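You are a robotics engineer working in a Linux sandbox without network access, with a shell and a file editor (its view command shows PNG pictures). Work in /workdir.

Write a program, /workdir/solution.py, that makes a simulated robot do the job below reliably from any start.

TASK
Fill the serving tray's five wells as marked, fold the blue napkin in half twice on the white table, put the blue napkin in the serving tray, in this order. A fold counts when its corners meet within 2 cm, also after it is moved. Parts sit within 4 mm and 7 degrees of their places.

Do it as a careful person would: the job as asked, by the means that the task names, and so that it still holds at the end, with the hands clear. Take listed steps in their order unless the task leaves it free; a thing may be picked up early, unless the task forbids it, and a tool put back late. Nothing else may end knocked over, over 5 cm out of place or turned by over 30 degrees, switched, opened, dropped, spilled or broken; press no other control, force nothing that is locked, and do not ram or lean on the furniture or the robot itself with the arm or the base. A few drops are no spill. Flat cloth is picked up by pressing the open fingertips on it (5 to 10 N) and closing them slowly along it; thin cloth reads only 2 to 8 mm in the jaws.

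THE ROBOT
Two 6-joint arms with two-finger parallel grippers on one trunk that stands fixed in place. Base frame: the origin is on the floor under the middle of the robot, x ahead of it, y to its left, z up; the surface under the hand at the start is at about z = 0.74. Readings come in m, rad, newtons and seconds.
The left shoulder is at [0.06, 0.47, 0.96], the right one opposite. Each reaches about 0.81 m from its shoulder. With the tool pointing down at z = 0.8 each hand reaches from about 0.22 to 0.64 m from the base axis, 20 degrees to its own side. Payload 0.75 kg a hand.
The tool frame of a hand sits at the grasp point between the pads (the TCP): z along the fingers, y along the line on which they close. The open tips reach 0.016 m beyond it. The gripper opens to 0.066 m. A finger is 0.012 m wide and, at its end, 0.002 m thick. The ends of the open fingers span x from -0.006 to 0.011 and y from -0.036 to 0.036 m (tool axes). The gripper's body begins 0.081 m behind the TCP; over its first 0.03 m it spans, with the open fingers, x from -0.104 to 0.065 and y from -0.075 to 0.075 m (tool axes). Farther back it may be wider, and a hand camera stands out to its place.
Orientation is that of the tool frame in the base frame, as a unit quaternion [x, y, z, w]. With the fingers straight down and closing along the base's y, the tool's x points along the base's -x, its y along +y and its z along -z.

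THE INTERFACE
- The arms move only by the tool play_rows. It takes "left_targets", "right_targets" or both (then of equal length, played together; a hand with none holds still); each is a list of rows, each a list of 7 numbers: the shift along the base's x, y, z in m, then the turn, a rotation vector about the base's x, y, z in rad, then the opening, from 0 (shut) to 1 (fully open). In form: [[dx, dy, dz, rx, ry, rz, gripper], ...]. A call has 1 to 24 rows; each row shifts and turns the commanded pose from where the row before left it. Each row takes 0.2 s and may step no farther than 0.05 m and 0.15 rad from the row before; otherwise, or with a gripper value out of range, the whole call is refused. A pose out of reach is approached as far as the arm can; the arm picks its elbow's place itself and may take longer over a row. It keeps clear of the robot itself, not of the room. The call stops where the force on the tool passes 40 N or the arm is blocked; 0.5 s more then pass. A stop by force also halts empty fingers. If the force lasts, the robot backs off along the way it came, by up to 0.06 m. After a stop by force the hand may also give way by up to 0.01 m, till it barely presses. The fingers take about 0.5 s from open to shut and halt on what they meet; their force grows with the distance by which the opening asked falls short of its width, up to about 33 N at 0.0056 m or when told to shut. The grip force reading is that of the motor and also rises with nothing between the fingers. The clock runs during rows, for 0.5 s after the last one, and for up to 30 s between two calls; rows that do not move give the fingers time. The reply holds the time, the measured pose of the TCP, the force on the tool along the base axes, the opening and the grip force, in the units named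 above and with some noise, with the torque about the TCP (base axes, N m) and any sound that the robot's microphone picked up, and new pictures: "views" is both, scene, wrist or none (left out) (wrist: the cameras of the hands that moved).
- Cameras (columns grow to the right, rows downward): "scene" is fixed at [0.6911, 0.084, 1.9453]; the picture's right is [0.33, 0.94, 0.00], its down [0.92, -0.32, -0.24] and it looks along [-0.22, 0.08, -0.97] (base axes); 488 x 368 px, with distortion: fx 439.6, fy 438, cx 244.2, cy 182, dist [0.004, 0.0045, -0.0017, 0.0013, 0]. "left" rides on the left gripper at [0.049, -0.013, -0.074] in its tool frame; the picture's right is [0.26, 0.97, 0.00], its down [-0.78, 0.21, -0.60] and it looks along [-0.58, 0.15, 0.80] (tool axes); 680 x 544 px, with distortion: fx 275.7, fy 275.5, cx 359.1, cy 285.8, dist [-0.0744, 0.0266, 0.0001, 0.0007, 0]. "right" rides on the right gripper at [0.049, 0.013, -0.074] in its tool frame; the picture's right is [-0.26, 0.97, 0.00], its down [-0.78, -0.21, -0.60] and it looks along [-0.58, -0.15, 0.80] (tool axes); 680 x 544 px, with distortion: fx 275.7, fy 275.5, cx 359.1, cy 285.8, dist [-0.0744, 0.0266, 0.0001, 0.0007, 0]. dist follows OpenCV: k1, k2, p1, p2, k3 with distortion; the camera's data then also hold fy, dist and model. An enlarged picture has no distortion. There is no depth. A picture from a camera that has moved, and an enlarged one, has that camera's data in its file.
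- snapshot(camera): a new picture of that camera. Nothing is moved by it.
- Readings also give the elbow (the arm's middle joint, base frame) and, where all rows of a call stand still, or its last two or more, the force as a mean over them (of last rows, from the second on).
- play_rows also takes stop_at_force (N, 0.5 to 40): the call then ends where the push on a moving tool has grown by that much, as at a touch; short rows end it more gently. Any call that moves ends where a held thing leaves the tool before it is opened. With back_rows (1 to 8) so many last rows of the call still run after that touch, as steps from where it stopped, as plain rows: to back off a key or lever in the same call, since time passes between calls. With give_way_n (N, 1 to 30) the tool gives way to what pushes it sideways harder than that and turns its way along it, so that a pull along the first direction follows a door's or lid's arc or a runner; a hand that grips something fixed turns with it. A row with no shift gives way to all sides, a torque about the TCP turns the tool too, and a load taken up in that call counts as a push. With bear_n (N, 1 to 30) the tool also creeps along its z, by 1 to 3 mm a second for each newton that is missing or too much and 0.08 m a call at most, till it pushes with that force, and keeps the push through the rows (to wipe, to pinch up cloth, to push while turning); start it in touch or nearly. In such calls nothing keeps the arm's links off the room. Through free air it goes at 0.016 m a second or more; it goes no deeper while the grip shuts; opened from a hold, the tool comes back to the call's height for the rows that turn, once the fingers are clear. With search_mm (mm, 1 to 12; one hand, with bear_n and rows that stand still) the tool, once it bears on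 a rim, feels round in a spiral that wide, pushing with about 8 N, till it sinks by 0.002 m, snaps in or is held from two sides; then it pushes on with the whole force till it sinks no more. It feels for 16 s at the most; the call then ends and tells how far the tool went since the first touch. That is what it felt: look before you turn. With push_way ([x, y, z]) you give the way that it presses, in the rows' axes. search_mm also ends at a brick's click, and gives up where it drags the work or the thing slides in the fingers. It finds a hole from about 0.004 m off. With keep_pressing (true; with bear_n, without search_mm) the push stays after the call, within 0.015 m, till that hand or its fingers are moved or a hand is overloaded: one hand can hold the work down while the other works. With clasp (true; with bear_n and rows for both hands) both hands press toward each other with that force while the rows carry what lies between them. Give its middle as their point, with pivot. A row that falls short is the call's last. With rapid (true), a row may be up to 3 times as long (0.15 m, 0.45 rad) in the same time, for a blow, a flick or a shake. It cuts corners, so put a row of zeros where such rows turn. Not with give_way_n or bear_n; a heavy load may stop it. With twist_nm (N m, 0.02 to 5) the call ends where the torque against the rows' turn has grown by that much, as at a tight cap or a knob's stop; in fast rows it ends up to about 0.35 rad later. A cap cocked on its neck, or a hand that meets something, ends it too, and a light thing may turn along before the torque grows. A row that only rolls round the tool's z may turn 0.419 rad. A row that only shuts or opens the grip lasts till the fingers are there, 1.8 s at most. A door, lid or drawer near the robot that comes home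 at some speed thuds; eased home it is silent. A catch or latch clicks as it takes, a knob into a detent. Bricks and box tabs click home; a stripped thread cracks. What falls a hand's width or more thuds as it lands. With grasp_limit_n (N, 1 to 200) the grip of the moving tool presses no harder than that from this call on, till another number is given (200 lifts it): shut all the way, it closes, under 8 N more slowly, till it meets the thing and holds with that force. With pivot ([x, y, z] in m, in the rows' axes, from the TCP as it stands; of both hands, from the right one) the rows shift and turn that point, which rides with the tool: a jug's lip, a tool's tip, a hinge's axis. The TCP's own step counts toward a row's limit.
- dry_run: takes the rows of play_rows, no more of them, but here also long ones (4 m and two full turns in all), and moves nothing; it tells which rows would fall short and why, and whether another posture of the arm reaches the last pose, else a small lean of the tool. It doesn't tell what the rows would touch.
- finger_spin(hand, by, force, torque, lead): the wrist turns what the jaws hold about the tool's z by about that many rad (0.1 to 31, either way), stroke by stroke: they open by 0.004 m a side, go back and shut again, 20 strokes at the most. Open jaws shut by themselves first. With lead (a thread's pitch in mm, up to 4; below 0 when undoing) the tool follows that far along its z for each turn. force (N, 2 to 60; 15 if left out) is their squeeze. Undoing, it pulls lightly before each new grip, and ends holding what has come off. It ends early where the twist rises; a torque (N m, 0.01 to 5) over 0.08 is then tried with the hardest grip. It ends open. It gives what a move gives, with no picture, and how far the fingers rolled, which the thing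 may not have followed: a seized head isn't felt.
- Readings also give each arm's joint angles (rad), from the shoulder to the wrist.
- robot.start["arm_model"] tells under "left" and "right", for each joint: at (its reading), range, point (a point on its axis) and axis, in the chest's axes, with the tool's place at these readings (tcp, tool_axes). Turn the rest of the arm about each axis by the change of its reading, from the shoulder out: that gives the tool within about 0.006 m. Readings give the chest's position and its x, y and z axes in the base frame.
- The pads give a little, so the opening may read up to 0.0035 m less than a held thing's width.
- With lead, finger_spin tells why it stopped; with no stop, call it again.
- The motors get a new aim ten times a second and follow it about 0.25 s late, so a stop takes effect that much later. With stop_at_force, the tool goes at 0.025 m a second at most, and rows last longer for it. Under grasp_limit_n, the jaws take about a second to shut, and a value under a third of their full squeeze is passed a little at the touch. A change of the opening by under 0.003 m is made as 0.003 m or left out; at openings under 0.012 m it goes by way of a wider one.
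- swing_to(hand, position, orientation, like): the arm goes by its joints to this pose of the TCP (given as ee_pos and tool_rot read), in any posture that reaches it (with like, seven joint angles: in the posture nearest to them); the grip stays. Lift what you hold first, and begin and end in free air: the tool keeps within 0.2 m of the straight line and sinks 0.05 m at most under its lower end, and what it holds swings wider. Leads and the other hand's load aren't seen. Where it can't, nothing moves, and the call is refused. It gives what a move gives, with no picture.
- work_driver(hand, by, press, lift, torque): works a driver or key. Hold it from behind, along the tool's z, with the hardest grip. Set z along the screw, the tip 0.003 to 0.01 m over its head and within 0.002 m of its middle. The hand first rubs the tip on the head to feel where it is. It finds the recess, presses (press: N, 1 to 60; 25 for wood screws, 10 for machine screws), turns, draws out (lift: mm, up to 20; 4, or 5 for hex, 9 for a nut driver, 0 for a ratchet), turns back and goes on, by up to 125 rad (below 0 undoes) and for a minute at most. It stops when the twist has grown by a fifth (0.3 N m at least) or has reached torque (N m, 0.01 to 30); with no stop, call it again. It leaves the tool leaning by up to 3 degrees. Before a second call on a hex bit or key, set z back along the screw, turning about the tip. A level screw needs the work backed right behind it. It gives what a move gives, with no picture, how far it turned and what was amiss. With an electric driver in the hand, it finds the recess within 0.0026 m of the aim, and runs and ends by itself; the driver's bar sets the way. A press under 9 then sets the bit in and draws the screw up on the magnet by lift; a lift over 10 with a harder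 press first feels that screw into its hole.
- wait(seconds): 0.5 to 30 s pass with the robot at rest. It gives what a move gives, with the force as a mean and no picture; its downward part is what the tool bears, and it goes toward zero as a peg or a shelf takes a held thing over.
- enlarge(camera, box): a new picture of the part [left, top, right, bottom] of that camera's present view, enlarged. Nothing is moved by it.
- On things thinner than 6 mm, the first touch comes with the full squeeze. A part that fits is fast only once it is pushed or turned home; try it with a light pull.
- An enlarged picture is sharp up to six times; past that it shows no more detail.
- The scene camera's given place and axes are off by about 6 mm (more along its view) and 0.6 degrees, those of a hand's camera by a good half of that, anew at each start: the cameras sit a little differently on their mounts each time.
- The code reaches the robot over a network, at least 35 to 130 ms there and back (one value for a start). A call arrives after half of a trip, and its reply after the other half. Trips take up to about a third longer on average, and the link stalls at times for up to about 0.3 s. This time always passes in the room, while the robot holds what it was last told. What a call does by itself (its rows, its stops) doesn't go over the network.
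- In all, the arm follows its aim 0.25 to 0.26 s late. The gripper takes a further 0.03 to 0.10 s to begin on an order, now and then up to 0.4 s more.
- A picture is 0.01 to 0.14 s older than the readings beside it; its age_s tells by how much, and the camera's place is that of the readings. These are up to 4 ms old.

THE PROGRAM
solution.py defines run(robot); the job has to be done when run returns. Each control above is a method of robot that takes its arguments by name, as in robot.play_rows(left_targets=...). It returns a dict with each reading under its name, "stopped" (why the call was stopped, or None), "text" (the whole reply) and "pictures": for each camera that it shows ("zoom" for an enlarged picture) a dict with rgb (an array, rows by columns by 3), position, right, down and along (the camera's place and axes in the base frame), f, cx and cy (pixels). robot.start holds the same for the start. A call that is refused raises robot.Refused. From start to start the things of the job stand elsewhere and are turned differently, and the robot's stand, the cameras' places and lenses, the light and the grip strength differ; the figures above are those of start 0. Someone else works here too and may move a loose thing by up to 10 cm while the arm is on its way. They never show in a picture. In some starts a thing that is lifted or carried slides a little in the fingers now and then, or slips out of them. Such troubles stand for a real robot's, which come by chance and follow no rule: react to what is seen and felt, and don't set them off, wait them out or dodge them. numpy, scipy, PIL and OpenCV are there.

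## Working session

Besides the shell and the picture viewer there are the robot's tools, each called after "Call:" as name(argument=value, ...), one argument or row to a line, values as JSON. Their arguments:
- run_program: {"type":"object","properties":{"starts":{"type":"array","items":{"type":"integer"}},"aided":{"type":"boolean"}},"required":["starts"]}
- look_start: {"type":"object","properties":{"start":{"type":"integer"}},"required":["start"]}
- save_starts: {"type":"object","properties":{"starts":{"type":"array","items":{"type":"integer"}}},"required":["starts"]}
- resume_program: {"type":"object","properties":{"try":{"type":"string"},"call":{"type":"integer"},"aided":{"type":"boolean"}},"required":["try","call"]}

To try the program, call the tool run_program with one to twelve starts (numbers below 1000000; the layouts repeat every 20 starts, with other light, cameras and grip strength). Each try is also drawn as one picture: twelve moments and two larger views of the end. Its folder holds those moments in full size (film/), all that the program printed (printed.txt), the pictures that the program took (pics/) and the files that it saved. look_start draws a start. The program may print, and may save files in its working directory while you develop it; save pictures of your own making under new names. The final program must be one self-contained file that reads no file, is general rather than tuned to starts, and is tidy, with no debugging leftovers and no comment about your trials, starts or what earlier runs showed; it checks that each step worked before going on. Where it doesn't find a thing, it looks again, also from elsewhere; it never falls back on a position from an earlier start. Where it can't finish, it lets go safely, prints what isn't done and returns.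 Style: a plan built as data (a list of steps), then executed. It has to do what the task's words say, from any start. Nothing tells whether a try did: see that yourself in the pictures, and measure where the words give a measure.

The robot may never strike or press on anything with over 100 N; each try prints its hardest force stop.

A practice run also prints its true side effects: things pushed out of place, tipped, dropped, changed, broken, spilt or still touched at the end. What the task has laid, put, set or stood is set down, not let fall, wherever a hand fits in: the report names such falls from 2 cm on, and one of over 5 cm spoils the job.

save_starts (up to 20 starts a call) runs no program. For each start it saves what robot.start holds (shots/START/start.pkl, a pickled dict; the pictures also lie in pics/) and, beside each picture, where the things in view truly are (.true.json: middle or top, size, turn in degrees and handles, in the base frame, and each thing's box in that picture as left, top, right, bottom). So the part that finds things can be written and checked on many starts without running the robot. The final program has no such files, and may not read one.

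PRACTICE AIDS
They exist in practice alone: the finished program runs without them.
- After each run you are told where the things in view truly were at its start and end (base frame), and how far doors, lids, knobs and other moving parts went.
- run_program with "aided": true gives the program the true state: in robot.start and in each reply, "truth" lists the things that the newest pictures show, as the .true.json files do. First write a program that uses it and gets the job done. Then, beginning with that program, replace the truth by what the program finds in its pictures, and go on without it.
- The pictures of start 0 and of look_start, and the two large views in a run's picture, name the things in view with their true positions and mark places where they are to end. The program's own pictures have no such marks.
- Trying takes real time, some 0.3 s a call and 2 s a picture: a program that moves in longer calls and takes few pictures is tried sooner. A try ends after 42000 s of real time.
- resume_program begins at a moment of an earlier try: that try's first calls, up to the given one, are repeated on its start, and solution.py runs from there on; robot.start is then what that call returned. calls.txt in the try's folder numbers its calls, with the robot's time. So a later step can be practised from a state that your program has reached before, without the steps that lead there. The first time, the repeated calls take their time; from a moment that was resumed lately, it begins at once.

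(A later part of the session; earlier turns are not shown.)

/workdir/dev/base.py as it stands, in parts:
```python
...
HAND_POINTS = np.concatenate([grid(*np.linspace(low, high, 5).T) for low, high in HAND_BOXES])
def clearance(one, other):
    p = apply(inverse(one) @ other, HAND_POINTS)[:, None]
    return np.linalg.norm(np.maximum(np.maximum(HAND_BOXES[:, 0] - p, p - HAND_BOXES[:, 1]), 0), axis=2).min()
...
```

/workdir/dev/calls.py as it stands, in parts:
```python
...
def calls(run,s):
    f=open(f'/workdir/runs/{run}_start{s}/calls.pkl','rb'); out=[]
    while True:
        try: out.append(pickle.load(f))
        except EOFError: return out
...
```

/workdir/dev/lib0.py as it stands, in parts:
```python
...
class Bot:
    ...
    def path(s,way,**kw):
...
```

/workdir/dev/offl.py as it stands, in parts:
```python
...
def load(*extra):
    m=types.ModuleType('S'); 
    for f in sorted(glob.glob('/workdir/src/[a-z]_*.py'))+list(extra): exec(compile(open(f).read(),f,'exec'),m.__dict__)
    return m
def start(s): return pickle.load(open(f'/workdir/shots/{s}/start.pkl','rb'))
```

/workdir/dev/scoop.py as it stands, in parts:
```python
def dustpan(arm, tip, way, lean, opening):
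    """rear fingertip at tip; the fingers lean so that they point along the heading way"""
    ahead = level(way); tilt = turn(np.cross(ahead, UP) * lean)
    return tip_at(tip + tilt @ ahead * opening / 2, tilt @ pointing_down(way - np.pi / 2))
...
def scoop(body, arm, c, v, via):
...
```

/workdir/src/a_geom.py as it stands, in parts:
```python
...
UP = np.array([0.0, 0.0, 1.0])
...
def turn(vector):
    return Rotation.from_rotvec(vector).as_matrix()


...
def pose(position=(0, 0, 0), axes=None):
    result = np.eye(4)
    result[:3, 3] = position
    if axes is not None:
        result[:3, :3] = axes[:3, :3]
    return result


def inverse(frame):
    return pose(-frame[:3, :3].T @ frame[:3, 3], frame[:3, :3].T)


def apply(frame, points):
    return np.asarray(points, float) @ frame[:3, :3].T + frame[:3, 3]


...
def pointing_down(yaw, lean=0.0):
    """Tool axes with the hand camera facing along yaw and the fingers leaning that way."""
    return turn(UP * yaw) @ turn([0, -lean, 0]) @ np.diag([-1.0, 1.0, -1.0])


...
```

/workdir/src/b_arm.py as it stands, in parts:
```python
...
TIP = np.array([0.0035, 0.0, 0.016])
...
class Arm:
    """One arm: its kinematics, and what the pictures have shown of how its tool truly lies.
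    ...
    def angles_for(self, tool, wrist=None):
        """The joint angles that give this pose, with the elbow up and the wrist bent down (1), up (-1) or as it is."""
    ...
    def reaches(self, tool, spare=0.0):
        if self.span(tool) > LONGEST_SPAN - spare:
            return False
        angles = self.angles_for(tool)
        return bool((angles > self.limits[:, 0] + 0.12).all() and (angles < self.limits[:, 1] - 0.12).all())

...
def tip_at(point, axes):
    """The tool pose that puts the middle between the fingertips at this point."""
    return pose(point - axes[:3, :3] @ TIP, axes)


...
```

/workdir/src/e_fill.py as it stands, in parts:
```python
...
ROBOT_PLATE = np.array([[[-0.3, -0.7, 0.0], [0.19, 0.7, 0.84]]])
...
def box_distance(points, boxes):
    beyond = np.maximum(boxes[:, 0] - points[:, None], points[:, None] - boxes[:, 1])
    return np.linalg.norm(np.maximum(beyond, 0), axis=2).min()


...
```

View /workdir/dev/t.png

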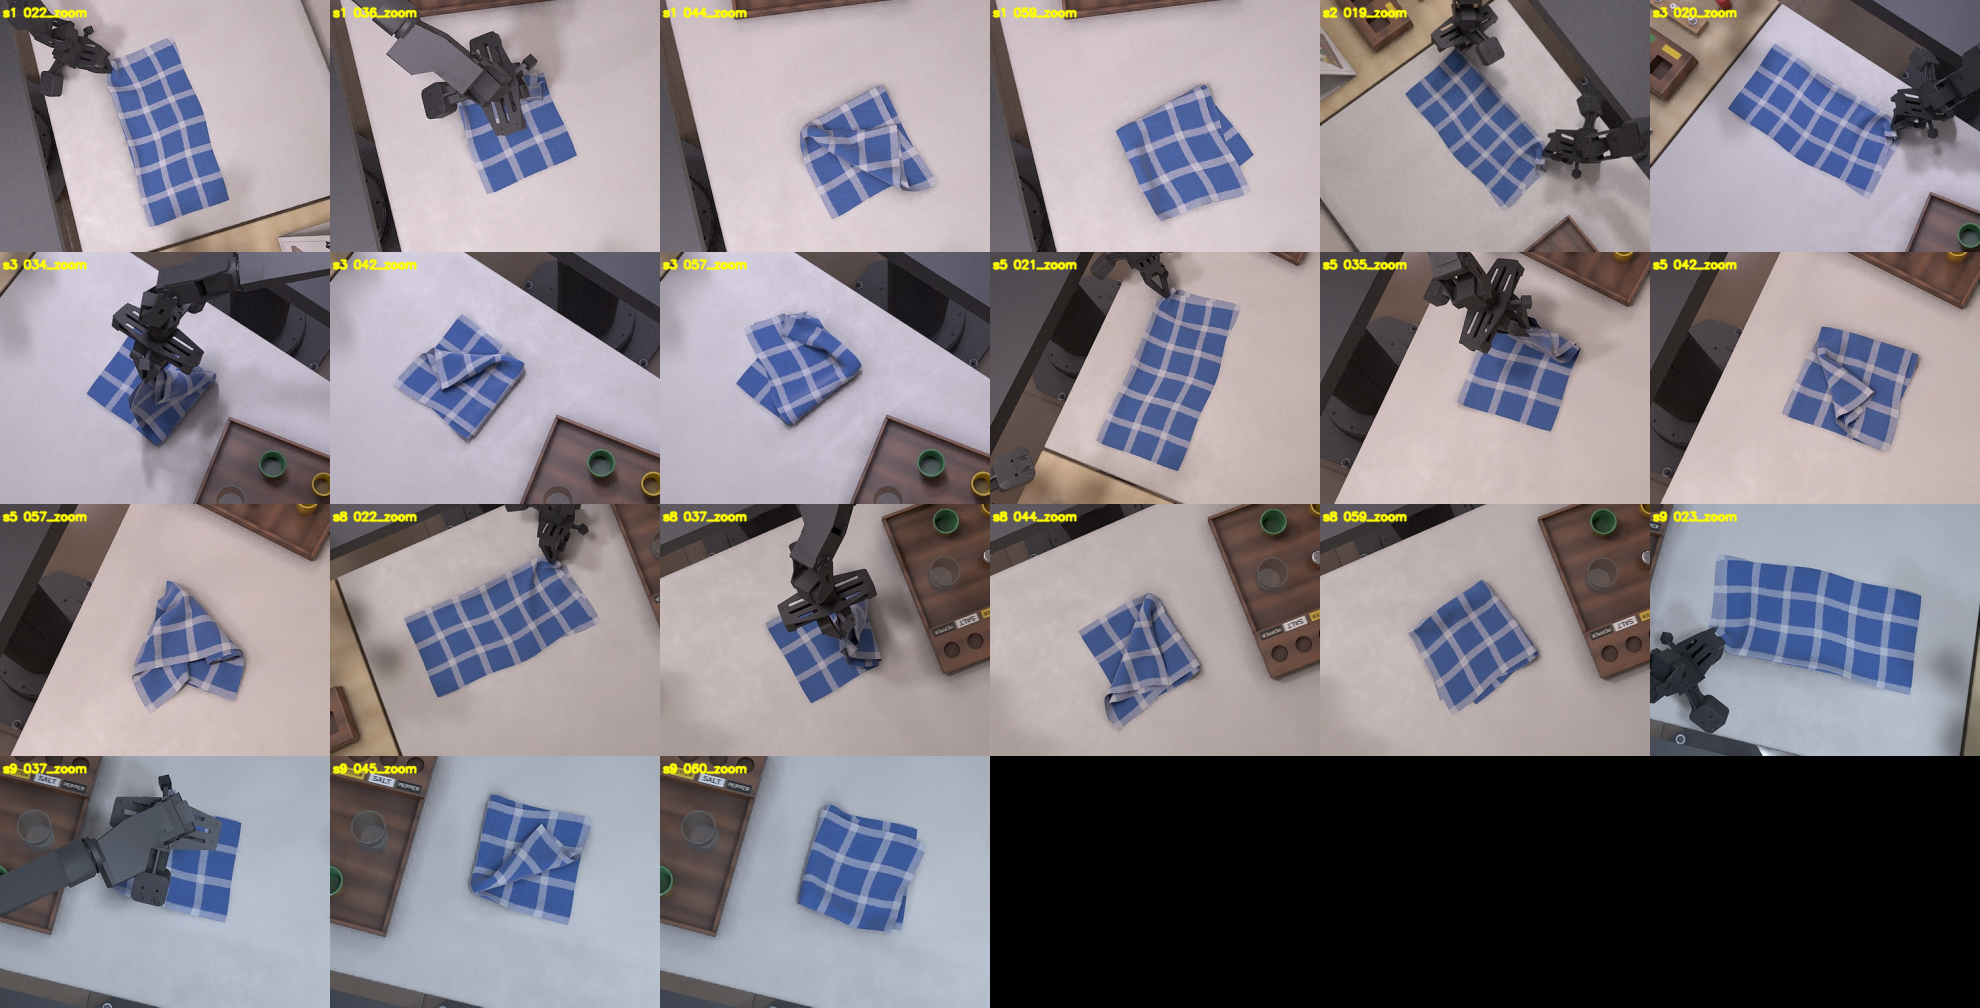

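```bash
cd /workdir && grep -h -o -i "[^|]*\(itself\|own body\|other arm\|other hand\|collid\)[^|]*" runs/*/log.txt | sed 's/[0-9.]\+/N/g' | sort | uniq -c | sort -rn | head -20; grep -l -i "itself\|other arm\|other hand" runs/*/log.txt | head -20; cat dev/offl.py dev/fake.py; cat dev/build.sh; cat dev/layouts.txt | head -45
```

```text
      2  l [N N N] F[-N N N] T[-N  -N -N] wN left hand out of reach, approached as far as the arm can: row N (row N: the arm would meet the other arm; short by N m and N rad) 
      1  r [N -N N] F[N N -N] T[-N  N  N] wN left hand out of reach, approached as far as the arm can: row N (row N: the arm would meet the other arm; short by N m and N rad) right hand out of reach, approached as far as the arm can: row N (row N: the arm would meet the other arm; short by N m and N rad) 
      1  r [N -N N] F[N N -N] T[-N  N  N] wN left hand out of reach, approached as far as the arm can: row N (row N: the arm would meet the other arm; short by N m and N rad) 
      1  r [N -N N] F[-N  -N    N] T[  N -N  N] wN left hand out of reach, approached as far as the arm can: row N (row N: the arm would meet the other arm; short by N m and N rad) 
      1  r [N -N N] F[ N  N -N] T[ N -N  N] wN left hand out of reach, approached as far as the arm can: row N (row N: the arm would meet the other arm; short by N m and N rad) 
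      1  r [N -N N ] F[ -N -N   N] T[N N N] wN left hand out of reach, approached as far as the arm can: row N (row N: the arm would meet the other arm; short by N m and N rad) 
      1  l [N N N] F[-N N N ] T[-N  -N -N] wN left hand out of reach, approached as far as the arm can: row N (row N: the arm would meet the other arm; short by N m and N rad) 
      1  l [N N N] F[-N  N N] T[-N  -N -N] wN left hand out of reach, approached as far as the arm can: row N (row N: the arm would meet the other arm; short by N m and N rad) 
runs/008_start0/log.txt
runs/014_start2/log.txt
runs/014_start4/log.txt
runs/014_start5/log.txt
runs/014_start7/log.txt
"""offline harness: loads src + extras, builds arms from a saved start"""
import sys, glob, types, pickle
sys.path.insert(0,'/workdir/dev')
def load(*extra):
    m=types.ModuleType('S'); 
    for f in sorted(glob.glob('/workdir/src/[a-z]_*.py'))+list(extra): exec(compile(open(f).read(),f,'exec'),m.__dict__)
    return m
def start(s): return pickle.load(open(f'/workdir/shots/{s}/start.pkl','rb'))
"""kinematic stand-in for the robot: checks code paths, reach and clearances"""
import sys, numpy as np, offl, util, cv2
class Fake:
    class Refused(Exception): pass
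    def __init__(s, S, n, zooms=()):
        s.S = S; s.start = offl.start(n); s.arms = {h: S.Arm(h, s.start) for h in S.HANDS}; s.cmd = {h: a.reading for h, a in s.arms.items()}; s.w = {h: 0.066 for h in S.HANDS}; s.t = 0; s.zooms = list(zooms); s.n = 0; s.wr = {h: 1 for h in S.HANDS}; s.q = {}
    def reply(s, pictures={}):
        r = dict(t=s.t, text="", stopped=None, pictures=pictures)
        for h, a in s.arms.items():
            q = s.q[h] = a.angles_for(s.cmd[h], s.wr[h]); r.update({h + "_ee_pos": s.cmd[h][:3, 3], h + "_tool_rot": s.S.Rotation.from_matrix(s.cmd[h][:3, :3]).as_quat(), h + "_joint angles": np.insert(q, 2, 0), h + "_width": max(s.w[h], 0.002), h + "_contact_force": [0, 0, 0], h + "_wrist_torque": [0, 0, 0]})
        return r
    def play_rows(s, views=None, bear_n=None, **k):
        S = s.S; s.n += 1; warn = {}
        n = max(len(k.get(h + "_targets", [])) for h in S.HANDS); assert 1 <= n <= 24
        for i in range(n):
            for h, a in s.arms.items():
                if h + "_targets" not in k: continue
                row = np.array(k[h + "_targets"][i]); assert np.linalg.norm(row[:3]) <= 0.05 and np.linalg.norm(row[3:6]) <= 0.15
                s.cmd[h] = t = S.nudged(s.cmd[h], row[:6]); s.w[h] = row[6] * 0.066
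                tips = S.apply(t, S.TIP + np.array([[0, -0.5, 0], [0, 0.5, 0]]) * s.w[h])
                if bear_n: s.cmd[h] = t = S.raised(t, max(-0.004, 0.741 - tips[:, 2].min()))
                p = S.apply(t, S.HAND_POINTS[:500]); s.wr[h] = min((1, -1), key=lambda x: abs(a.angles_for(t, x) - s.q.get(h, a.angles)).max()); q = a.angles_for(t, s.wr[h]); jump = abs(q - s.q.get(h, q)).max(); s.q[h] = q
                for name, bad in (("span", a.span(t) - S.LONGEST_SPAN), ("joints", max((a.limits[:, 0] + 0.08 - q).max(), (q - a.limits[:, 1] + 0.08).max())), ("plate", np.minimum(0.192 - p[:, 0], 0.84 - p[:, 2]).max()), ("table", 0.745 - p[:, 2].min()), ("jump", jump - 0.6), ("singular", 0.15 - abs(q[4]))):
                    if bad > 0: warn[h, name] = max(warn.get((h, name), 0), round(bad, 3))
            c = S.clearance(s.cmd["left"], s.cmd["right"])
            if c < 0.045: warn["hands"] = min(warn.get("hands", 1), round(c, 3))
        s.t += 0.5 + 0.2 * n
        if warn: print("WARN call", s.n, warn)
        return s.reply({h: s.start["pictures"][h] for h in S.HANDS})
    def swing_to(s, hand, position, orientation, like):
        s.n += 1; s.t += 2; s.cmd[hand] = s.S.pose(position, s.S.Rotation.from_quat(orientation).as_matrix()); s.wr[hand] = np.sign(like[5]); return s.reply()
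    def snapshot(s, camera): s.n += 1; return s.reply({camera: s.start["pictures"][camera]})
    def enlarge(s, camera, box):
        s.n += 1; z = s.zooms.pop(0) if len(s.zooms) > 1 else s.zooms[0]; z, shift = z if isinstance(z, tuple) else (z, (0, 0))
        p = util.loadpic(z)
        if len(shift) > 2:
            m = np.array([1, -1, 1]); p = {**p, "position": p["position"] * m, "right": -m * p["right"], "down": m * p["down"], "along": m * p["along"], "rgb": p["rgb"][:, ::-1].copy(), "cx": p["rgb"].shape[1] - 1 - p["cx"]}
        p["position"] = p["position"] + [*shift[:2], 0]; return s.reply({"zoom": p})
#!/bin/bash
cd /workdir; cat src/[a-y]_*.py src/z_dev.py "$@" > solution.py; python3 -m py_compile solution.py
== 0 [0.342, 0.2883, 0.9901] [0.3507, 0.0002, 0.9515] [0.6911 0.084  1.9453] [-0.0001, -0.0001, 0.9601]
   serving tray [0.568, 0.34, 0.756] [0.3, 0.33, 0.032] 86.0
   juice glass [0.585, 0.424, 0.786] [0.056, 0.055, 0.08] 86.0
   green dip pot [0.676, 0.372, 0.769] [0.05, 0.049, 0.046] 86.0
   yellow butter pot [0.668, 0.272, 0.767] [0.043, 0.042, 0.042] 86.0
   white salt shaker [0.571, 0.245, 0.773] [0.027, 0.027, 0.055] 86.0
   black pepper shaker [0.578, 0.329, 0.773] [0.027, 0.027, 0.055] 86.0
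   blue napkin [[0.261, 0.169], [0.259, -0.194], [0.62, -0.203], [0.622, 0.161]]
   white table [0.52, 0.13, 0.74] [0.9, 0.61] -90.0
   serving tray [0.61, 0.337, 0.746] [0.282, 0.23] 86.0
== 1 [0.3359, 0.3741, 1.0646] [0.3499, 0.0191, 0.9498] [ 0.3015 -0.1402  1.9244] [0.0001, 0.0001, 0.9601]
   serving tray [0.503, 0.396, 0.756] [0.3, 0.33, 0.032] -98.0
   juice glass [0.481, 0.313, 0.786] [0.056, 0.055, 0.08] -98.0
   green dip pot [0.393, 0.371, 0.769] [0.05, 0.049, 0.046] -98.0
   yellow butter pot [0.407, 0.47, 0.767] [0.043, 0.042, 0.042] -98.0
   white salt shaker [0.506, 0.492, 0.773] [0.027, 0.027, 0.055] -98.0
   black pepper shaker [0.494, 0.407, 0.773] [0.027, 0.027, 0.055] -98.0
   blue napkin [[0.329, 0.131], [0.28, -0.227], [0.633, -0.286], [0.685, 0.074]]
   white table [0.52, 0.13, 0.74] [0.9, 0.61] -90.0
   serving tray [0.462, 0.402, 0.746] [0.282, 0.23] -98.0
== 2 [0.3782, 0.4308, 1.0434] [0.286, 0.0175, 0.9517] [0.5134 0.2635 1.963 ] [0.0001, 0.0001, 0.9598]
   serving tray [0.565, 0.343, 0.756] [0.3, 0.33, 0.032] -88.0
   juice glass [0.557, 0.258, 0.786] [0.056, 0.055, 0.08] -88.0
   green dip pot [0.461, 0.3, 0.769] [0.05, 0.049, 0.046] -88.0
   yellow butter pot [0.458, 0.4, 0.767] [0.043, 0.042, 0.042] -88.0
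   white salt shaker [0.552, 0.438, 0.773] [0.027, 0.027, 0.055] -88.0
   black pepper shaker [0.554, 0.353, 0.773] [0.027, 0.027, 0.055] -88.0
   blue napkin [[0.27, 0.125], [0.247, -0.237], [0.606, -0.266], [0.628, 0.096]]
   white table [0.52, 0.13, 0.74] [0.9, 0.61] -90.0
   serving tray [0.523, 0.342, 0.746] [0.282, 0.23] -88.0
== 3 [0.3305, 0.3938, 1.0613] [0.3504, 0.0209, 0.9506] [0.6681 0.3598 1.9353] [-0.0002, 0.0001, 0.96]
   serving tray [0.558, 0.372, 0.756] [0.3, 0.33, 0.032] -77.0
   juice glass [0.567, 0.287, 0.786] [0.056, 0.055, 0.08] -77.0
   green dip pot [0.464, 0.31, 0.769] [0.05, 0.049, 0.046] -77.0
   yellow butter pot [0.442, 0.408, 0.767] [0.043, 0.042, 0.042] -77.0
   white salt shaker [0.527, 0.463, 0.773] [0.027, 0.027, 0.055] -77.0
   black pepper shaker [0.546, 0.38, 0.773] [0.027, 0.027, 0.055] -77.0
   blue napkin [[0.311, 0.169], [0.309, -0.194], [0.67, -0.203], [0.672, 0.161]]
   white table [0.57, 0.13, 0.74] [0.9, 0.61] -90.0
   serving tray [0.517, 0.363, 0.746] [0.282, 0.23] -77.0
== 4 [0.3701, 0.4297, 1.0421] [0.2856, 0.0211, 0.9506] [0.6278 0.298  1.9524] [0.0, -0.0, 0.96]
   serving tray [0.465, 0.354, 0.756] [0.3, 0.33, 0.032] -94.0
   juice glass [0.45, 0.27, 0.786] [0.056, 0.055, 0.08] -94.0
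   green dip pot [0.358, 0.321, 0.769] [0.05, 0.049, 0.046] -94.0
   yellow butter pot [0.364, 0.421, 0.767] [0.043, 0.042, 0.042] -94.0
```

```bash
cd /workdir && cat runs/025_start9/log.txt | cut -c1-260 | sed -n 1,140p
```

```text
VARIANT {'inset': 0.024, 'beta': 0, 'x': 0.364, 'y': 0.045, 'first': -42, 'cross': 0, 'pin': 'none', 'opening': 0.055, 'lean': 57, 'from': 0.045, 'depth': 0.021, 'advance': 0.004, 'plough': 50, 'grip': 74, 'rise': 0.005, 'slide': 0.008, 'flip_x': 0.47, 'flip_y
[1] t=3.3 (13) | l [ 242.1  558.9 1004.5] F[5.3 1.4 1.2] T[12. -2.  7.] w66.0 | r [ 241.5 -497.4 1011.4] F[ 4.  -0.7  0.6] T[ 8. -8. -9.] w66.0 
    NAPKIN start [[293, 95, 741], [264, -267, 741], [623, -302, 741], [651, 60, 741]] 0.742 1.0 d03 d12 d01 d23 d02 d13 360 361 363 363 516 507
    seen [ 460.7 -107.7] -5.9 [375.6 370.3] 0.99 36
    truth map residual [ 0.1  0.9  0.4 -0.8 -0.2  0.4 -0.2 -0.5]
[3] t=8.6 (41) | l [468.   50.3 832.7] F[-9.   9.3  1.4] T[ 5. 12.  5.] w47.1 | r [ 440.5 -269.7  842.8] F[-7.3 -2.5  0. ] T[ 0. -6. -4.] w48.0 
    bearings left 491 0.98 1.1 [  0.6  -0.6   1.4 -10.5  -1.9 -45. ]
    bearings right 513 0.99 1.2 [ -1.3   3.3  -0.   -3.8 -20.9  45.4]
[4] t=11.4 (52) | l [466.3  52.6 765.6] F[-5.6  6.1  2. ] T[ 5.  4. -7.] w47.1 | r [ 437.4 -272.8  776.4] F[-6.8 -3.6  3.1] T[3. 6. 1.] w48.0 
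    settle left [ 1.4 -4.9  4.2] [ 0.1 -1.5  0.1]
    settle right [ 4.8  2.9 -7.2] [-0.5 -2.4  0.4]
[5] t=13.0 (67) | l [465.4  48.5 767.4] F[-9.   9.5  2. ] T[-1.  6. -5.] w47.1 | r [ 441.7 -269.8  769. ] F[-6.6 -2.6  2.8] T[ 3. 12.  4.] w48.0 
    settle left [ 2.3 -0.8  2.4] [-0.5  0.  -0.2]
    settle right [0.5 0.1 0.4] [ 0.1 -0.4 -0.2]
[6] t=14.6 (74) | l [468.1  47.1 772. ] F[-9.8 10.8  2.7] T[ 0. 10. -4.] w47.1 | r [ 444.4 -268.4  770.4] F[-0.3 -1.7  1.6] T[-2.  6.  3.] w48.0 
    settle left [-0.5  0.6 -2.2] [0.2 0.2 0.2]
    settle right [-2.2 -1.2 -1. ] [-0.3  0.5 -0.1]
[7] t=17.1 (133) | l [471.   44.7 759.1] F[-9.1  9.1  5.3] T[13. 11.  0.] w47.1 | r [ 446.  -267.5  757.3] F[-3.7 -2.6  5.3] T[ 5.  4. -1.] w45.3 
    pressed left [ 1.2 -0.8  1.2] [-0.1 -0.3  0. ]
    pressed right [ 1.1  0.6 -0.2] [-0.1  0.  -0.1]
[8] t=20.8 (243) | l [471.3  42.8 759.3] F[-8.1  8.2  7.1] T[-4. -5.  1.] w1.9 | r [ 446.9 -266.2  757.7] F[-0.7  0.   6.6] T[-3.  4.  3.] w5.0 
    closed left [ 1.5 -2.7  1.5] [-0.5 -0.2  0.2] WIDTH 1.9
    closed right [2.  1.9 0.2] [ 0.  -0.5 -0.1] WIDTH 5.0
    NAPKIN closed [[315, 92, 741], [287, -270, 741], [607, -302, 741], [635, 60, 741]] 0.756 0.92 d03 d12 d01 d23 d02 d13 322 322 363 363 490 480
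[9] t=22.0 (285) | l [464.7  48.7 775. ] F[ 0.3  0.  -5.4] T[-11.  -6.  -5.] w1.9 | r [ 440.3 -268.9  783.2] F[ 1.3  2.  -6. ] T[ 0. -6. -2.] w1.9 
[10] t=26.2 (398) | l [575.1  44.1 945.3] F[-10.6   7.8  -0.8] T[ 0. 18.  4.] w1.9 | r [ 579.2 -264.4  939.2] F[-11.1  -3.8  -1.4] T[  1.  12. -13.] w1.9 
    NAPKIN hanging [[578, 82, 766], [578, -276, 755], [594, -284, 760], [596, 76, 774]] 0.941 0.11 d03 d12 d01 d23 d02 d13 21 19 358 360 366 353
    wrist [ 39.3  46.8  45.2   1.   55.3 -49.3] -> [  45.   -18.2 -118. ]
[11] t=30.0 (472) | l [576.3  51.3 928.2] F[ 9.4 -7.7 -4.1] T[ 4. 15. -4.] w1.9 | r [ 579.6 -264.6  939.2] F[-7.9 -2.9 -0.9] T[ -1.  13. -10.] w1.9 
    wrist [  36.2   37.    78.    46.6   13.4 -119.6]
[12] t=31.4 (492) | l [563.4  54.2 905.1] F[ 6.2 -4.4 -4.8] T[-2. 13. -5.] w1.9 
    wrist [  42.    37.    87.7   45.1  -10.9 -118.2] [ -2.4   0.3 -21.5]
    NAPKIN swung [[593, 75, 741], [577, -287, 758], [595, -294, 761], [591, 68, 743]] 0.935 0.1 d03 d12 d01 d23 d02 d13 8 20 363 362 370 356
[13] t=35.4 (551) | l [351.8  54.  771.4] F[ 1.6 -1.9  1.2] T[ 2.  5. -2.] w1.9 | r [ 363.7 -268.2  768.4] F[ 5.6  4.7 -3.8] T[-5.  8. -2.] w1.9 
    wrist [  60.3   35.3  114.8   44.1  -19.  -117.1]
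    NAPKIN laid [[516, 94, 741], [532, -269, 741], [530, -275, 741], [505, 87, 742]] 0.773 0.51 d03 d12 d01 d23 d02 d13 13 6 363 363 369 357
[14] t=36.5 (566) | r [ 359.  -268.2  769.5] F[ 4.7  4.1 -5. ] T[ 8.  1. -2.] w1.9 
[15] t=37.4 (580) | r [ 358.3 -269.9  769.2] F[ 4.4  2.8 -4.9] T[-1. -4.  8.] w20.1 
[16] t=40.9 (632) | r [ 299.6 -396.5  980.6] F[ 2.1  1.  -1.5] T[ 6. -6.  5.] w20.1 
    NAPKIN fold1 [[515, 94, 741], [525, -270, 741], [523, -275, 741], [505, 87, 742]] 0.773 0.52 d03 d12 d01 d23 d02 d13 12 5 364 362 369 358
    seen [436. -95.] 0.0 [184. 374.] 0.482 17
SPREAD fold1 369 [[-185, 1, 1], [179, -7, 1], [184, -5, 1], [-178, 11, 2]]
AT laid tip off [0. 0. 0.] corners [[155, -43, 1], [163, 321, 1], [161, 326, 1], [145, -36, 2]] top 0.773 w 1.9
    side [481.  90. 740.] goal from start [109.4 -18.8 -18.8]
[18] t=43.3 (677) | l [365.8  44.6 780.3] F[ 1.  -1.9  3.9] T[12.  8.  2.] w55.5 
AT open tip off [ 2.3 -1.   2.4] corners [[150, -44, 1], [157, 320, 1], [155, 325, 1], [140, -37, 2]] top 0.77 w 55.5
[19] t=45.1 (705) | l [364.4  45.5 774. ] F[-1.3  2.2  6.7] T[23. 12. -9.] w54.9 
AT down tip off [ 1.2 -1.7 -3.7] corners [[151, -44, 1], [158, 320, 1], [156, 325, 1], [141, -37, 2]] top 0.766 w 54.9
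[20] t=47.2 (747) | l [383.3  54.8 774. ] F[-8.3  5.1  7.3] T[ 2. 11.  5.] w54.9 
AT turned tip off [-12.4   3.6   0.7] corners [[132, -34, 1], [139, 330, 1], [137, 335, 1], [123, -27, 2]] top 0.765 w 54.9
[21] t=50.1 (798) | l [457.5  58.5 774.3] F[-7.9  4.5  5.5] T[-3.  3.  4.] w55.2 
AT slid tip off [-12.1   6.9   2.4] corners [[57, -31, 2], [65, 333, 1], [63, 338, 1], [49, -24, 3]] top 0.76 w 55.2
[22] t=52.2 (827) | l [460.8  62.9 774.6] F[-7.7  3.2  6.1] T[ 0. -2.  1.] w55.2 
AT round tip off [-7.7  3.5  2.7] corners [[54, -26, 2], [61, 337, 1], [59, 342, 1], [46, -20, 3]] top 0.755 w 55.2
[23] t=54.2 (852) | l [460.4  76.1 757.8] F[ 5.  -3.2  0.6] T[-6.  6. -4.] w2.2 
AT shut tip off [ 3.4 -1.1  3.3] corners [[48, -27, 5], [57, 336, 1], [55, 341, 1], [41, -20, 8]] top 0.759 w 2.2
SPREAD shut 368 [[-185, 2, 5], [179, -7, 1], [184, -5, 1], [-178, 9, 8]]
    corner across, depth 44.9652227193062 23.77359949990067
[24] t=56.6 (883) | l [450.3  86.8 783.6] F[ 5.5 -4.  -7.2] T[ 9. 13. -4.] w2.2 
HELD [[53, 11, -2], [38, 23, -5]] w 2.2
[25] t=59.1 (902) | l [453.7  93.8 836.8] F[ 0.2  0.9 -5.4] T[-8. -7. -2.] w1.9 
    bend [ 44.3  39.3 114.6  -4.8 -36.7 -85.6] [ 44.6  33.   84.3  -0.7  42.9 -87.3] [ 44.3  34.9  84.4  -2.1  42.9 -86.5] 7
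HELD [[56, 3, -6], [47, 7, -5]] w 1.9
[26] t=61.7 (923) | l [466.5 152.9 943.3] F[ 0.9 -2.3 -4.6] T[-11.   1.  12.] w1.9 
HELD [[50, -25, -9], [44, -14, -6]] w 1.9
[27] t=63.7 (940) | l [468.4  54.2 904.6] F[-10.   11.5  -0.4] T[-12.   2.  -8.] w1.9 
    NAPKIN drawn [[528, 65, 912], [544, -65, 741], [542, -71, 741], [520, 52, 907]] 0.912 0.28 d03 d12 d01 d23 d02 d13 16 6 215 208 219 205
    seen [454.   21.5] 0.0 [180. 199.] 0.162 2
    heading -90.0
    goal [495.3 -54.6 740. ]
[29] t=67.1 (968) | l [489.4 -33.6 783.2] F[-4.7  7.6  2.9] T[ 9.  7. -3.] w1.9 
SPREAD low 76 [[-23, -3, 63], [15, -1, 1], [21, 1, 1], [-14, 4, 57]]
[30] t=68.7 (980) | l [487.2 -52.6 764.5] F[ 0.7 -0.7  4. ] T[12.  1.  1.] w1.9 
AT laid tip off [ 3.5  1.6 13.4] corners [[44, -12, 49], [47, 25, 1], [45, 31, 1], [34, 4, 46]] top 0.789 w 1.9
SPREAD laid 64 [[-24, -1, 49], [13, -5, 1], [19, -3, 1], [-8, 9, 46]]
    lean 38.291219678403536
[31] t=70.3 (993) | l [485.3 -76.2 771.1] F[ 2.2 -1.3  2.6] T[8. 1. 1.] w45.6 
    NAPKIN opened [[556, -93, 745], [546, -81, 741], [544, -86, 741], [550, -93, 745]] 0.775 0.27 d03 d12 d01 d23 d02 d13 6 5 16 10 14 13
[32] t=71.9 (1005) | l [480.4 -73.3 823.3] F[ 3.5 -5.5 -4.6] T[-9. -3. -1.] w45.6 
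[33] t=77.3 (1015) | l [ 262.1  498.1 1021.8] F[ 3.7 -0.2 -0.7] T[ 3. -6.  7.] w45.6 
[34] t=78.3 (1018) | l [ 238.5  558.9 1000.6] F[-2.8 -2.7 -3.5] T[ 6. -3.  5.] w45.6 
    NAPKIN fold2 [[555, -93, 741], [545, -81, 741], [543, -86, 741], [550, -92, 741]] 0.774 0.28 d03 d12 d01 d23 d02 d13 5 5 16 9 14 12
    seen [461.   -0.4] -1.8 [189.4 180.5] 0.245 5
SPREAD fold2 16 [[5, -7, 1], [-7, 3, 1], [-2, 5, 1], [4, -2, 1]]
    ear [61.  8.] 177.00000000000003 0.8 0.48
[36] t=83.5 (1032) | l [489.5   2.6 838.3] F[-9.5 12.1 -0.3] T[ -7.  -1. -10.] w39.7 
    bearings left 49 0.38 3.3 [ -1.2   1.9   4.5 -11.   -4.4  -1.6]
[37] t=85.0 (1035) | l [488.2   1.4 787.1] F[-6.8  7.8  3.6] T[16.  2. -4.] w39.7 
    lag left [ 5.  -4.2  6.9] [-1.   0.2  0.3]
[38] t=86.2 (1041) | l [492.   -2.6 773.2] F[-10.2  11.2   3.1] T[ 6. -1. -2.] w39.7 
    arrived left [-1.1  0.3 -1. ] [0.2 0.  0.1]
[39] t=88.2 (1058) | l [493.3  -4.5 763.1] F[-8.2  9.8  3.7] T[ 6. 10. -4.] w39.7 
    ear touched [0.9 1.5 7. ]
[40] t=90.8 (1087) | l [497.2  -4.  763.2] F[ 0.4 -0.2  3.9] T[-9. -1.  1.] w6.2 
    ear shut [ 4.4 -0.4  7.1] 6.2
SPREAD ear shut 16 [[4, -8, 1], [-7, 3, 1], [-1, 5, 1], [4, -1, 1]]
[41] t=92.7 (1112) | l [489.   -1.4 776.3] F[  7.9 -10.1  -4.7] T[-7. -8.  7.] w1.9 
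    ear up 1.9
SPREAD ear up 16 [[4, -8, 1], [-7, 3, 1], [-2, 5, 1], [4, -1, 1]]
    ear arc [-35.4 -89.9] [145.9 142.3]
[42] t=94.5 (1156) | l [437.2 -32.3 801. ] F[ 7.2 -9.2 -4.2] T[9. 3. 9.] w1.9 
[43] t=96.8 (1199) | l [379.2 -57.8 776.6] F[-2.9  6.4  2.7] T[-4.  8. 11.] w1.9 
    ear laid [-3.   1.7 20.2]
SPREAD ear laid 42 [[14, 8, 1], [-14, -15, 1], [-9, -13, 1], [10, 20, 1]]
[44] t=98.2 (1220) | l [357.5 -53.7 761.8] F[  9.  -13.1  -3.8] T[ 3.  9. -7.] w36.3 
    NAPKIN opened [[513, -109, 741], [539, -82, 741], [537, -88, 741], [503, -104, 741]] 0.765 0.28 d03 d12 d01 d23 d02 d13 11 6 37 38 32 42
[45] t=99.7 (1232) | l [354.1 -50.1 821.1] F[ 1.  -1.7 -5.3] T[-12.   1.  -4.] w36.3 
[46] t=103.4 (1242) | l [ 236.   552.7 1004.4] F[-2.5 -2.8 -4.2] T[  1. -10.   4.] w36.3 
    NAPKIN square [[512, -109, 741], [538, -82, 741], [536, -88, 741], [502, -105, 741]] 0.765 0.28 d03 d12 d01 d23 d02 d13 11 6 37 38 32 43
    seen [442.  -10.3] -2.9 [194.8 187.9] 0.253 6
SPREAD square 43 [[13, 10, 1], [-14, -16, 1], [-8, -14, 1], [10, 20, 1]]
```

```bash
cd /workdir && grep -h -B1 "other arm" runs/014_start*/log.txt runs/008_start0/log.txt | cut -c1-420 | head -30; python3 - <<'E'
import pickle,sys,glob,numpy as np
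sys.path.insert(0,'dev'); import offl
S=offl.load('dev/base.py')
from scipy.spatial.transform import Rotation
for d in glob.glob('runs/014_start*')+['runs/008_start0']:
    try: f=open(d+'/calls.pkl','rb')
    except: print('no',d); continue
    best=1
    while True:
        try: n,k,r=pickle.load(f)
        except EOFError: break
        if 'left_ee_pos' not in r: continue
        T=[S.pose(r[h+'_ee_pos'],Rotation.from_quat(r[h+'_tool_rot']).as_matrix()) for h in S.HANDS]
        c=min(S.clearance(*T),S.clearance(*T[::-1]))
        if 'other arm' in r['text']: print(d,'MEET',round(c,3),np.round(T[0][:3,3]-T[1][:3,3],3), np.round(S.inverse(T[0])@T[1],2)[:3].tolist())
        else: best=min(best,c)
    print(d,'least without',round(best,3))
E
```

```text
    NAPKIN hanging [[554, 92, 741], [458, 40, 741], [587, -69, 761], [583, -64, 787]] 0.951 0.12 d03 d12 d01 d23 d02 d13 165 170 109 27 166 169
[25] t=72.8 (1797) | l [480.5  60.4 861.4] F[ 9.6 -7.8 -2.3] T[ 3.  5. -5.] w2.1 | r [476.5 -60.4 853.9] F[12.5 15.3 -2.3] T[-7.  1.  6.] w2.1 left hand out of reach, approached as far as the arm can: row 8 (row 8: the arm would meet the other arm; short by 0.01 m and 0.0 rad) 
--
    midline [325.9 -64.5 743.5] [448.4 -60.8 743.5] 1.7353417587084208 spans 0.573 0.567
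[17] t=48.5 (994) | l [317.8 -15.7 862.9] F[-3.8 13.3 -1.2] T[-12.  -7.  -2.] w56.8 | r [444.9 -63.6 827. ] F[ -8.5 -10.1   0.8] T[3. 3. 7.] w56.6 left hand out of reach, approached as far as the arm can: row 15 (row 15: the arm would meet the other arm; short by 0.013 m and 0.0 rad) 
[18] t=49.3 (999) | l [317.9 -15.7 862.8] F[-4.2 12.1  0.7] T[ 4.  5. 13.] w59.9 | r [444.7 -63.4 827.1] F[-10.  -12.    0.5] T[  2. -10.  14.] w59.6 left hand out of reach, approached as far as the arm can: row 1 (row 1: the arm would meet the other arm; short by 0.049 m and 0.035 rad) 
--
    NAPKIN hanging [[575, -104, 760], [572, -89, 764], [558, -99, 777], [577, -104, 778]] 0.956 0.07 d03 d12 d01 d23 d02 d13 18 22 16 20 25 21
[24] t=72.7 (1836) | l [476.7  61.7 856.6] F[ 10.4 -10.   -2.7] T[ 1.  9. -5.] w3.0 | r [479.3 -63.2 860.8] F[ 6.2  7.2 -0.8] T[ 5. -1.  9.] w2.7 left hand out of reach, approached as far as the arm can: row 8 (row 8: the arm would meet the other arm; short by 0.007 m and 0.0 rad) 
--
    NAPKIN hanging [[546, 130, 741], [555, 5, 741], [581, -77, 769], [581, -74, 771]] 0.958 0.12 d03 d12 d01 d23 d02 d13 209 90 125 4 212 88
[26] t=75.4 (1822) | l [484.2  58.7 863. ] F[11.6 -8.8 -5. ] T[ 2.  6. -9.] w1.6 | r [487.1 -59.7 863.6] F[10.4 11.1 -0.3] T[-3.  8.  7.] w1.6 left hand out of reach, approached as far as the arm can: row 8 (row 8: the arm would meet the other arm; short by 0.01 m and 0.0 rad) right hand out of reach, approached as far as the arm can: row 8 (row 8: the arm would meet the other arm; short by 0.009 m and 0.017 rad) 
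--
    span 0.5311788581730469 0.0
[30] t=90.4 (1988) | l [426.8 161.5 874.5] F[-7.4 22.9 14.2] T[-234.  -43. -117.] w41.8 left hand out of reach, approached as far as the arm can: row 11 (row 11: the arm would meet the other arm; short by 0.014 m and 0.0 rad) 
    bearings left 34 0.37 0.9 [-1.5 -0.4  0.1  0.8  3.3 -0.7]
[31] t=91.7 (1996) | l [427.5 162.6 873.1] F[-7.8 22.7 12. ] T[-188.  -62. -106.] w46.0 left hand out of reach, approached as far as the arm can: row 1 (row 1: the arm would meet the other arm; short by 0.036 m and 0.035 rad) 
    settle left [  -1.6  -75.5 -100.8] [-1.6  2.7 -0.9]
[32] t=92.5 (2000) | l [427.5 162.5 872.8] F[-8.  21.5 12.7] T[-188.  -60. -109.] w46.0 left hand out of reach, approached as far as the arm can: row 1 (row 1: the arm would meet the other arm; short by 0.036 m and 0.035 rad) 
    settle left [  -1.6  -75.4 -100.5] [-1.6  2.7 -0.9]
[33] t=93.3 (2005) | l [427.6 162.5 872.6] F[-6.7 21.2 12.5] T[-181.  -59. -107.] w46.0 left hand out of reach, approached as far as the arm can: row 1 (row 1: the arm would meet the other arm; short by 0.037 m and 0.035 rad) 
no runs/014_start6
no runs/014_start3
no runs/014_start5
no runs/014_start1
no runs/014_start8
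no runs/014_start2
no runs/014_start9
no runs/014_start10
no runs/014_start4
no runs/014_start0
no runs/014_start7
no runs/014_start11
no runs/008_start0
```

```bash
cd /workdir && cat > dev/t32.py <<'E'
import sys,numpy as np
sys.path.insert(0,'dev'); import offl
S=offl.load('dev/base.py','dev/scoop.py'); globals().update({k:v for k,v in S.__dict__.items() if not k.startswith('__')})
st=offl.start(9); L,R=Arm('left',st),Arm('right',st)
def clr(a,b): return min(clearance(a,b),clearance(b,a))
def flipped(t): return tip_at(apply(t,TIP),t[:3,:3]@turn(UP*np.pi))
# pick-up
for fl in (0,1):
  for g in (62,74,85):
    for s in (0.022,0.04):
      l=dustpan(None,np.array([0.495,0.066,0.746]),np.radians(-g),np.radians(47),0)
      if fl: l=flipped(l)
      res=[]
      for yaw in range(0,360,15):
        for lean in (0,15,25,35,45):
          r=tip_at(np.array([0.355,0.088-s,0.742]),pointing_down(np.radians(yaw),np.radians(lean)))
          if R.reaches(r) and box_distance(apply(r,HAND_POINTS),ROBOT_PLATE)>0.005: res.append((round(clr(l,r)*1e3),yaw,lean,round(np.degrees(R.angles_for(r)[5]))))
          r=tip_at(np.array([0.355,0.088-s,0.742]),pointing_down(np.radians(yaw),-np.radians(lean)))
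          if lean and R.reaches(r) and box_distance(apply(r,HAND_POINTS),ROBOT_PLATE)>0.005: res.append((round(clr(l,r)*1e3),yaw,-lean,round(np.degrees(R.angles_for(r)[5]))))
      res.sort(reverse=True); print('flipped',fl,'grip',g,'s',s,'Lq',np.degrees(L.angles_for(l,-1)).round(),res[:6],[x for x in res if abs(x[2])<=25][:2])
E
python3 dev/t32.py
```

```text
flipped 0 grip 62 s 0.022 Lq [ 37.  46.  95. -75. -19. -34.] [(40, 75, 45, -105), (40, 60, 45, 160), (39, 90, 45, -101), (36, 45, 45, 104), (32, 30, 45, 101), (28, 105, 45, -101)] [(9, 105, 25, -64), (9, 90, 25, -47)]
flipped 0 grip 62 s 0.04 Lq [ 37.  46.  95. -75. -19. -34.] [(55, 75, 45, -115), (52, 90, 45, -107), (47, 45, 45, 115), (42, 30, 45, 106), (37, 255, -45, 59), (37, 225, -45, -60)] [(18, 30, 25, 51), (17, 90, 25, -50)]
flipped 0 grip 74 s 0.022 Lq [ 33.  48.  90. -95. -29. -25.] [(63, 60, 45, 160), (62, 75, 45, -105), (58, 45, 45, 104), (54, 30, 45, 101), (46, 240, -45, -13), (46, 90, 45, -101)] [(25, 30, 25, 50), (22, 90, 25, -47)]
flipped 0 grip 74 s 0.04 Lq [ 33.  48.  90. -95. -29. -25.] [(76, 75, 45, -115), (71, 45, 45, 115), (63, 255, -45, 59), (63, 30, 45, 106), (60, 270, -45, 71), (60, 90, 45, -107)] [(38, 30, 25, 51), (33, 45, 25, 28)]
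flipped 0 grip 85 s 0.022 Lq [  31.   51.   83. -108.  -39.  -21.] [(83, 60, 45, 160), (79, 45, 45, 104), (74, 30, 45, 101), (70, 240, -45, -13), (69, 255, -45, 69), (69, 75, 45, -105)] [(41, 30, 25, 50), (39, 75, 25, -25)]
flipped 0 grip 85 s 0.04 Lq [  31.   51.   83. -108.  -39.  -21.] [(90, 45, 45, 115), (84, 255, -45, 59), (83, 30, 45, 106), (80, 225, -45, -60), (78, 75, 45, -115), (73, 60, 35, 1)] [(53, 30, 25, 51), (52, 255, -25, 152)]
flipped 1 grip 62 s 0.022 Lq [ 36.  46.  94. -78. -19. 148.] [(79, 30, 45, 101), (71, 15, 45, 101), (70, 45, 45, 104), (65, 225, -45, -71), (63, 30, 35, 71), (61, 15, 35, 83)] [(46, 30, 25, 50), (45, 15, 25, 67)]
flipped 1 grip 62 s 0.04 Lq [ 36.  46.  94. -78. -19. 148.] [(88, 30, 45, 106), (83, 45, 45, 115), (76, 225, -45, -60), (76, 15, 45, 105), (69, 30, 35, 74), (68, 45, 35, 52)] [(50, 30, 25, 51), (49, 45, 25, 28)]
flipped 1 grip 74 s 0.022 Lq [ 32.  49.  89. -97. -29. 157.] [(89, 30, 45, 101), (89, 15, 45, 101), (82, 45, 45, 104), (76, 225, -45, -71), (73, 0, 45, 102), (71, 60, 45, 160)] [(52, 30, 25, 50), (51, 15, 25, 67)]
flipped 1 grip 74 s 0.04 Lq [ 32.  49.  89. -97. -29. 157.] [(98, 30, 45, 106), (95, 45, 45, 115), (94, 15, 45, 105), (88, 225, -45, -60), (78, 45, 35, 52), (78, 30, 35, 74)] [(58, 210, -25, -128), (57, 0, 25, 82)]
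flipped 1 grip 85 s 0.022 Lq [  30.   52.   81. -109.  -39.  160.] [(100, 30, 45, 101), (100, 15, 45, 101), (94, 45, 45, 104), (90, 0, 45, 102), (88, 225, -45, -71), (84, 60, 45, 160)] [(59, 210, -25, -129), (59, 30, 25, 50)]
flipped 1 grip 85 s 0.04 Lq [  30.   52.   81. -109.  -39.  160.] [(109, 30, 45, 106), (107, 45, 45, 115), (104, 15, 45, 105), (100, 225, -45, -60), (91, 0, 45, 106), (90, 45, 35, 52)] [(68, 210, -25, -128), (66, 225, -25, -150)]
```

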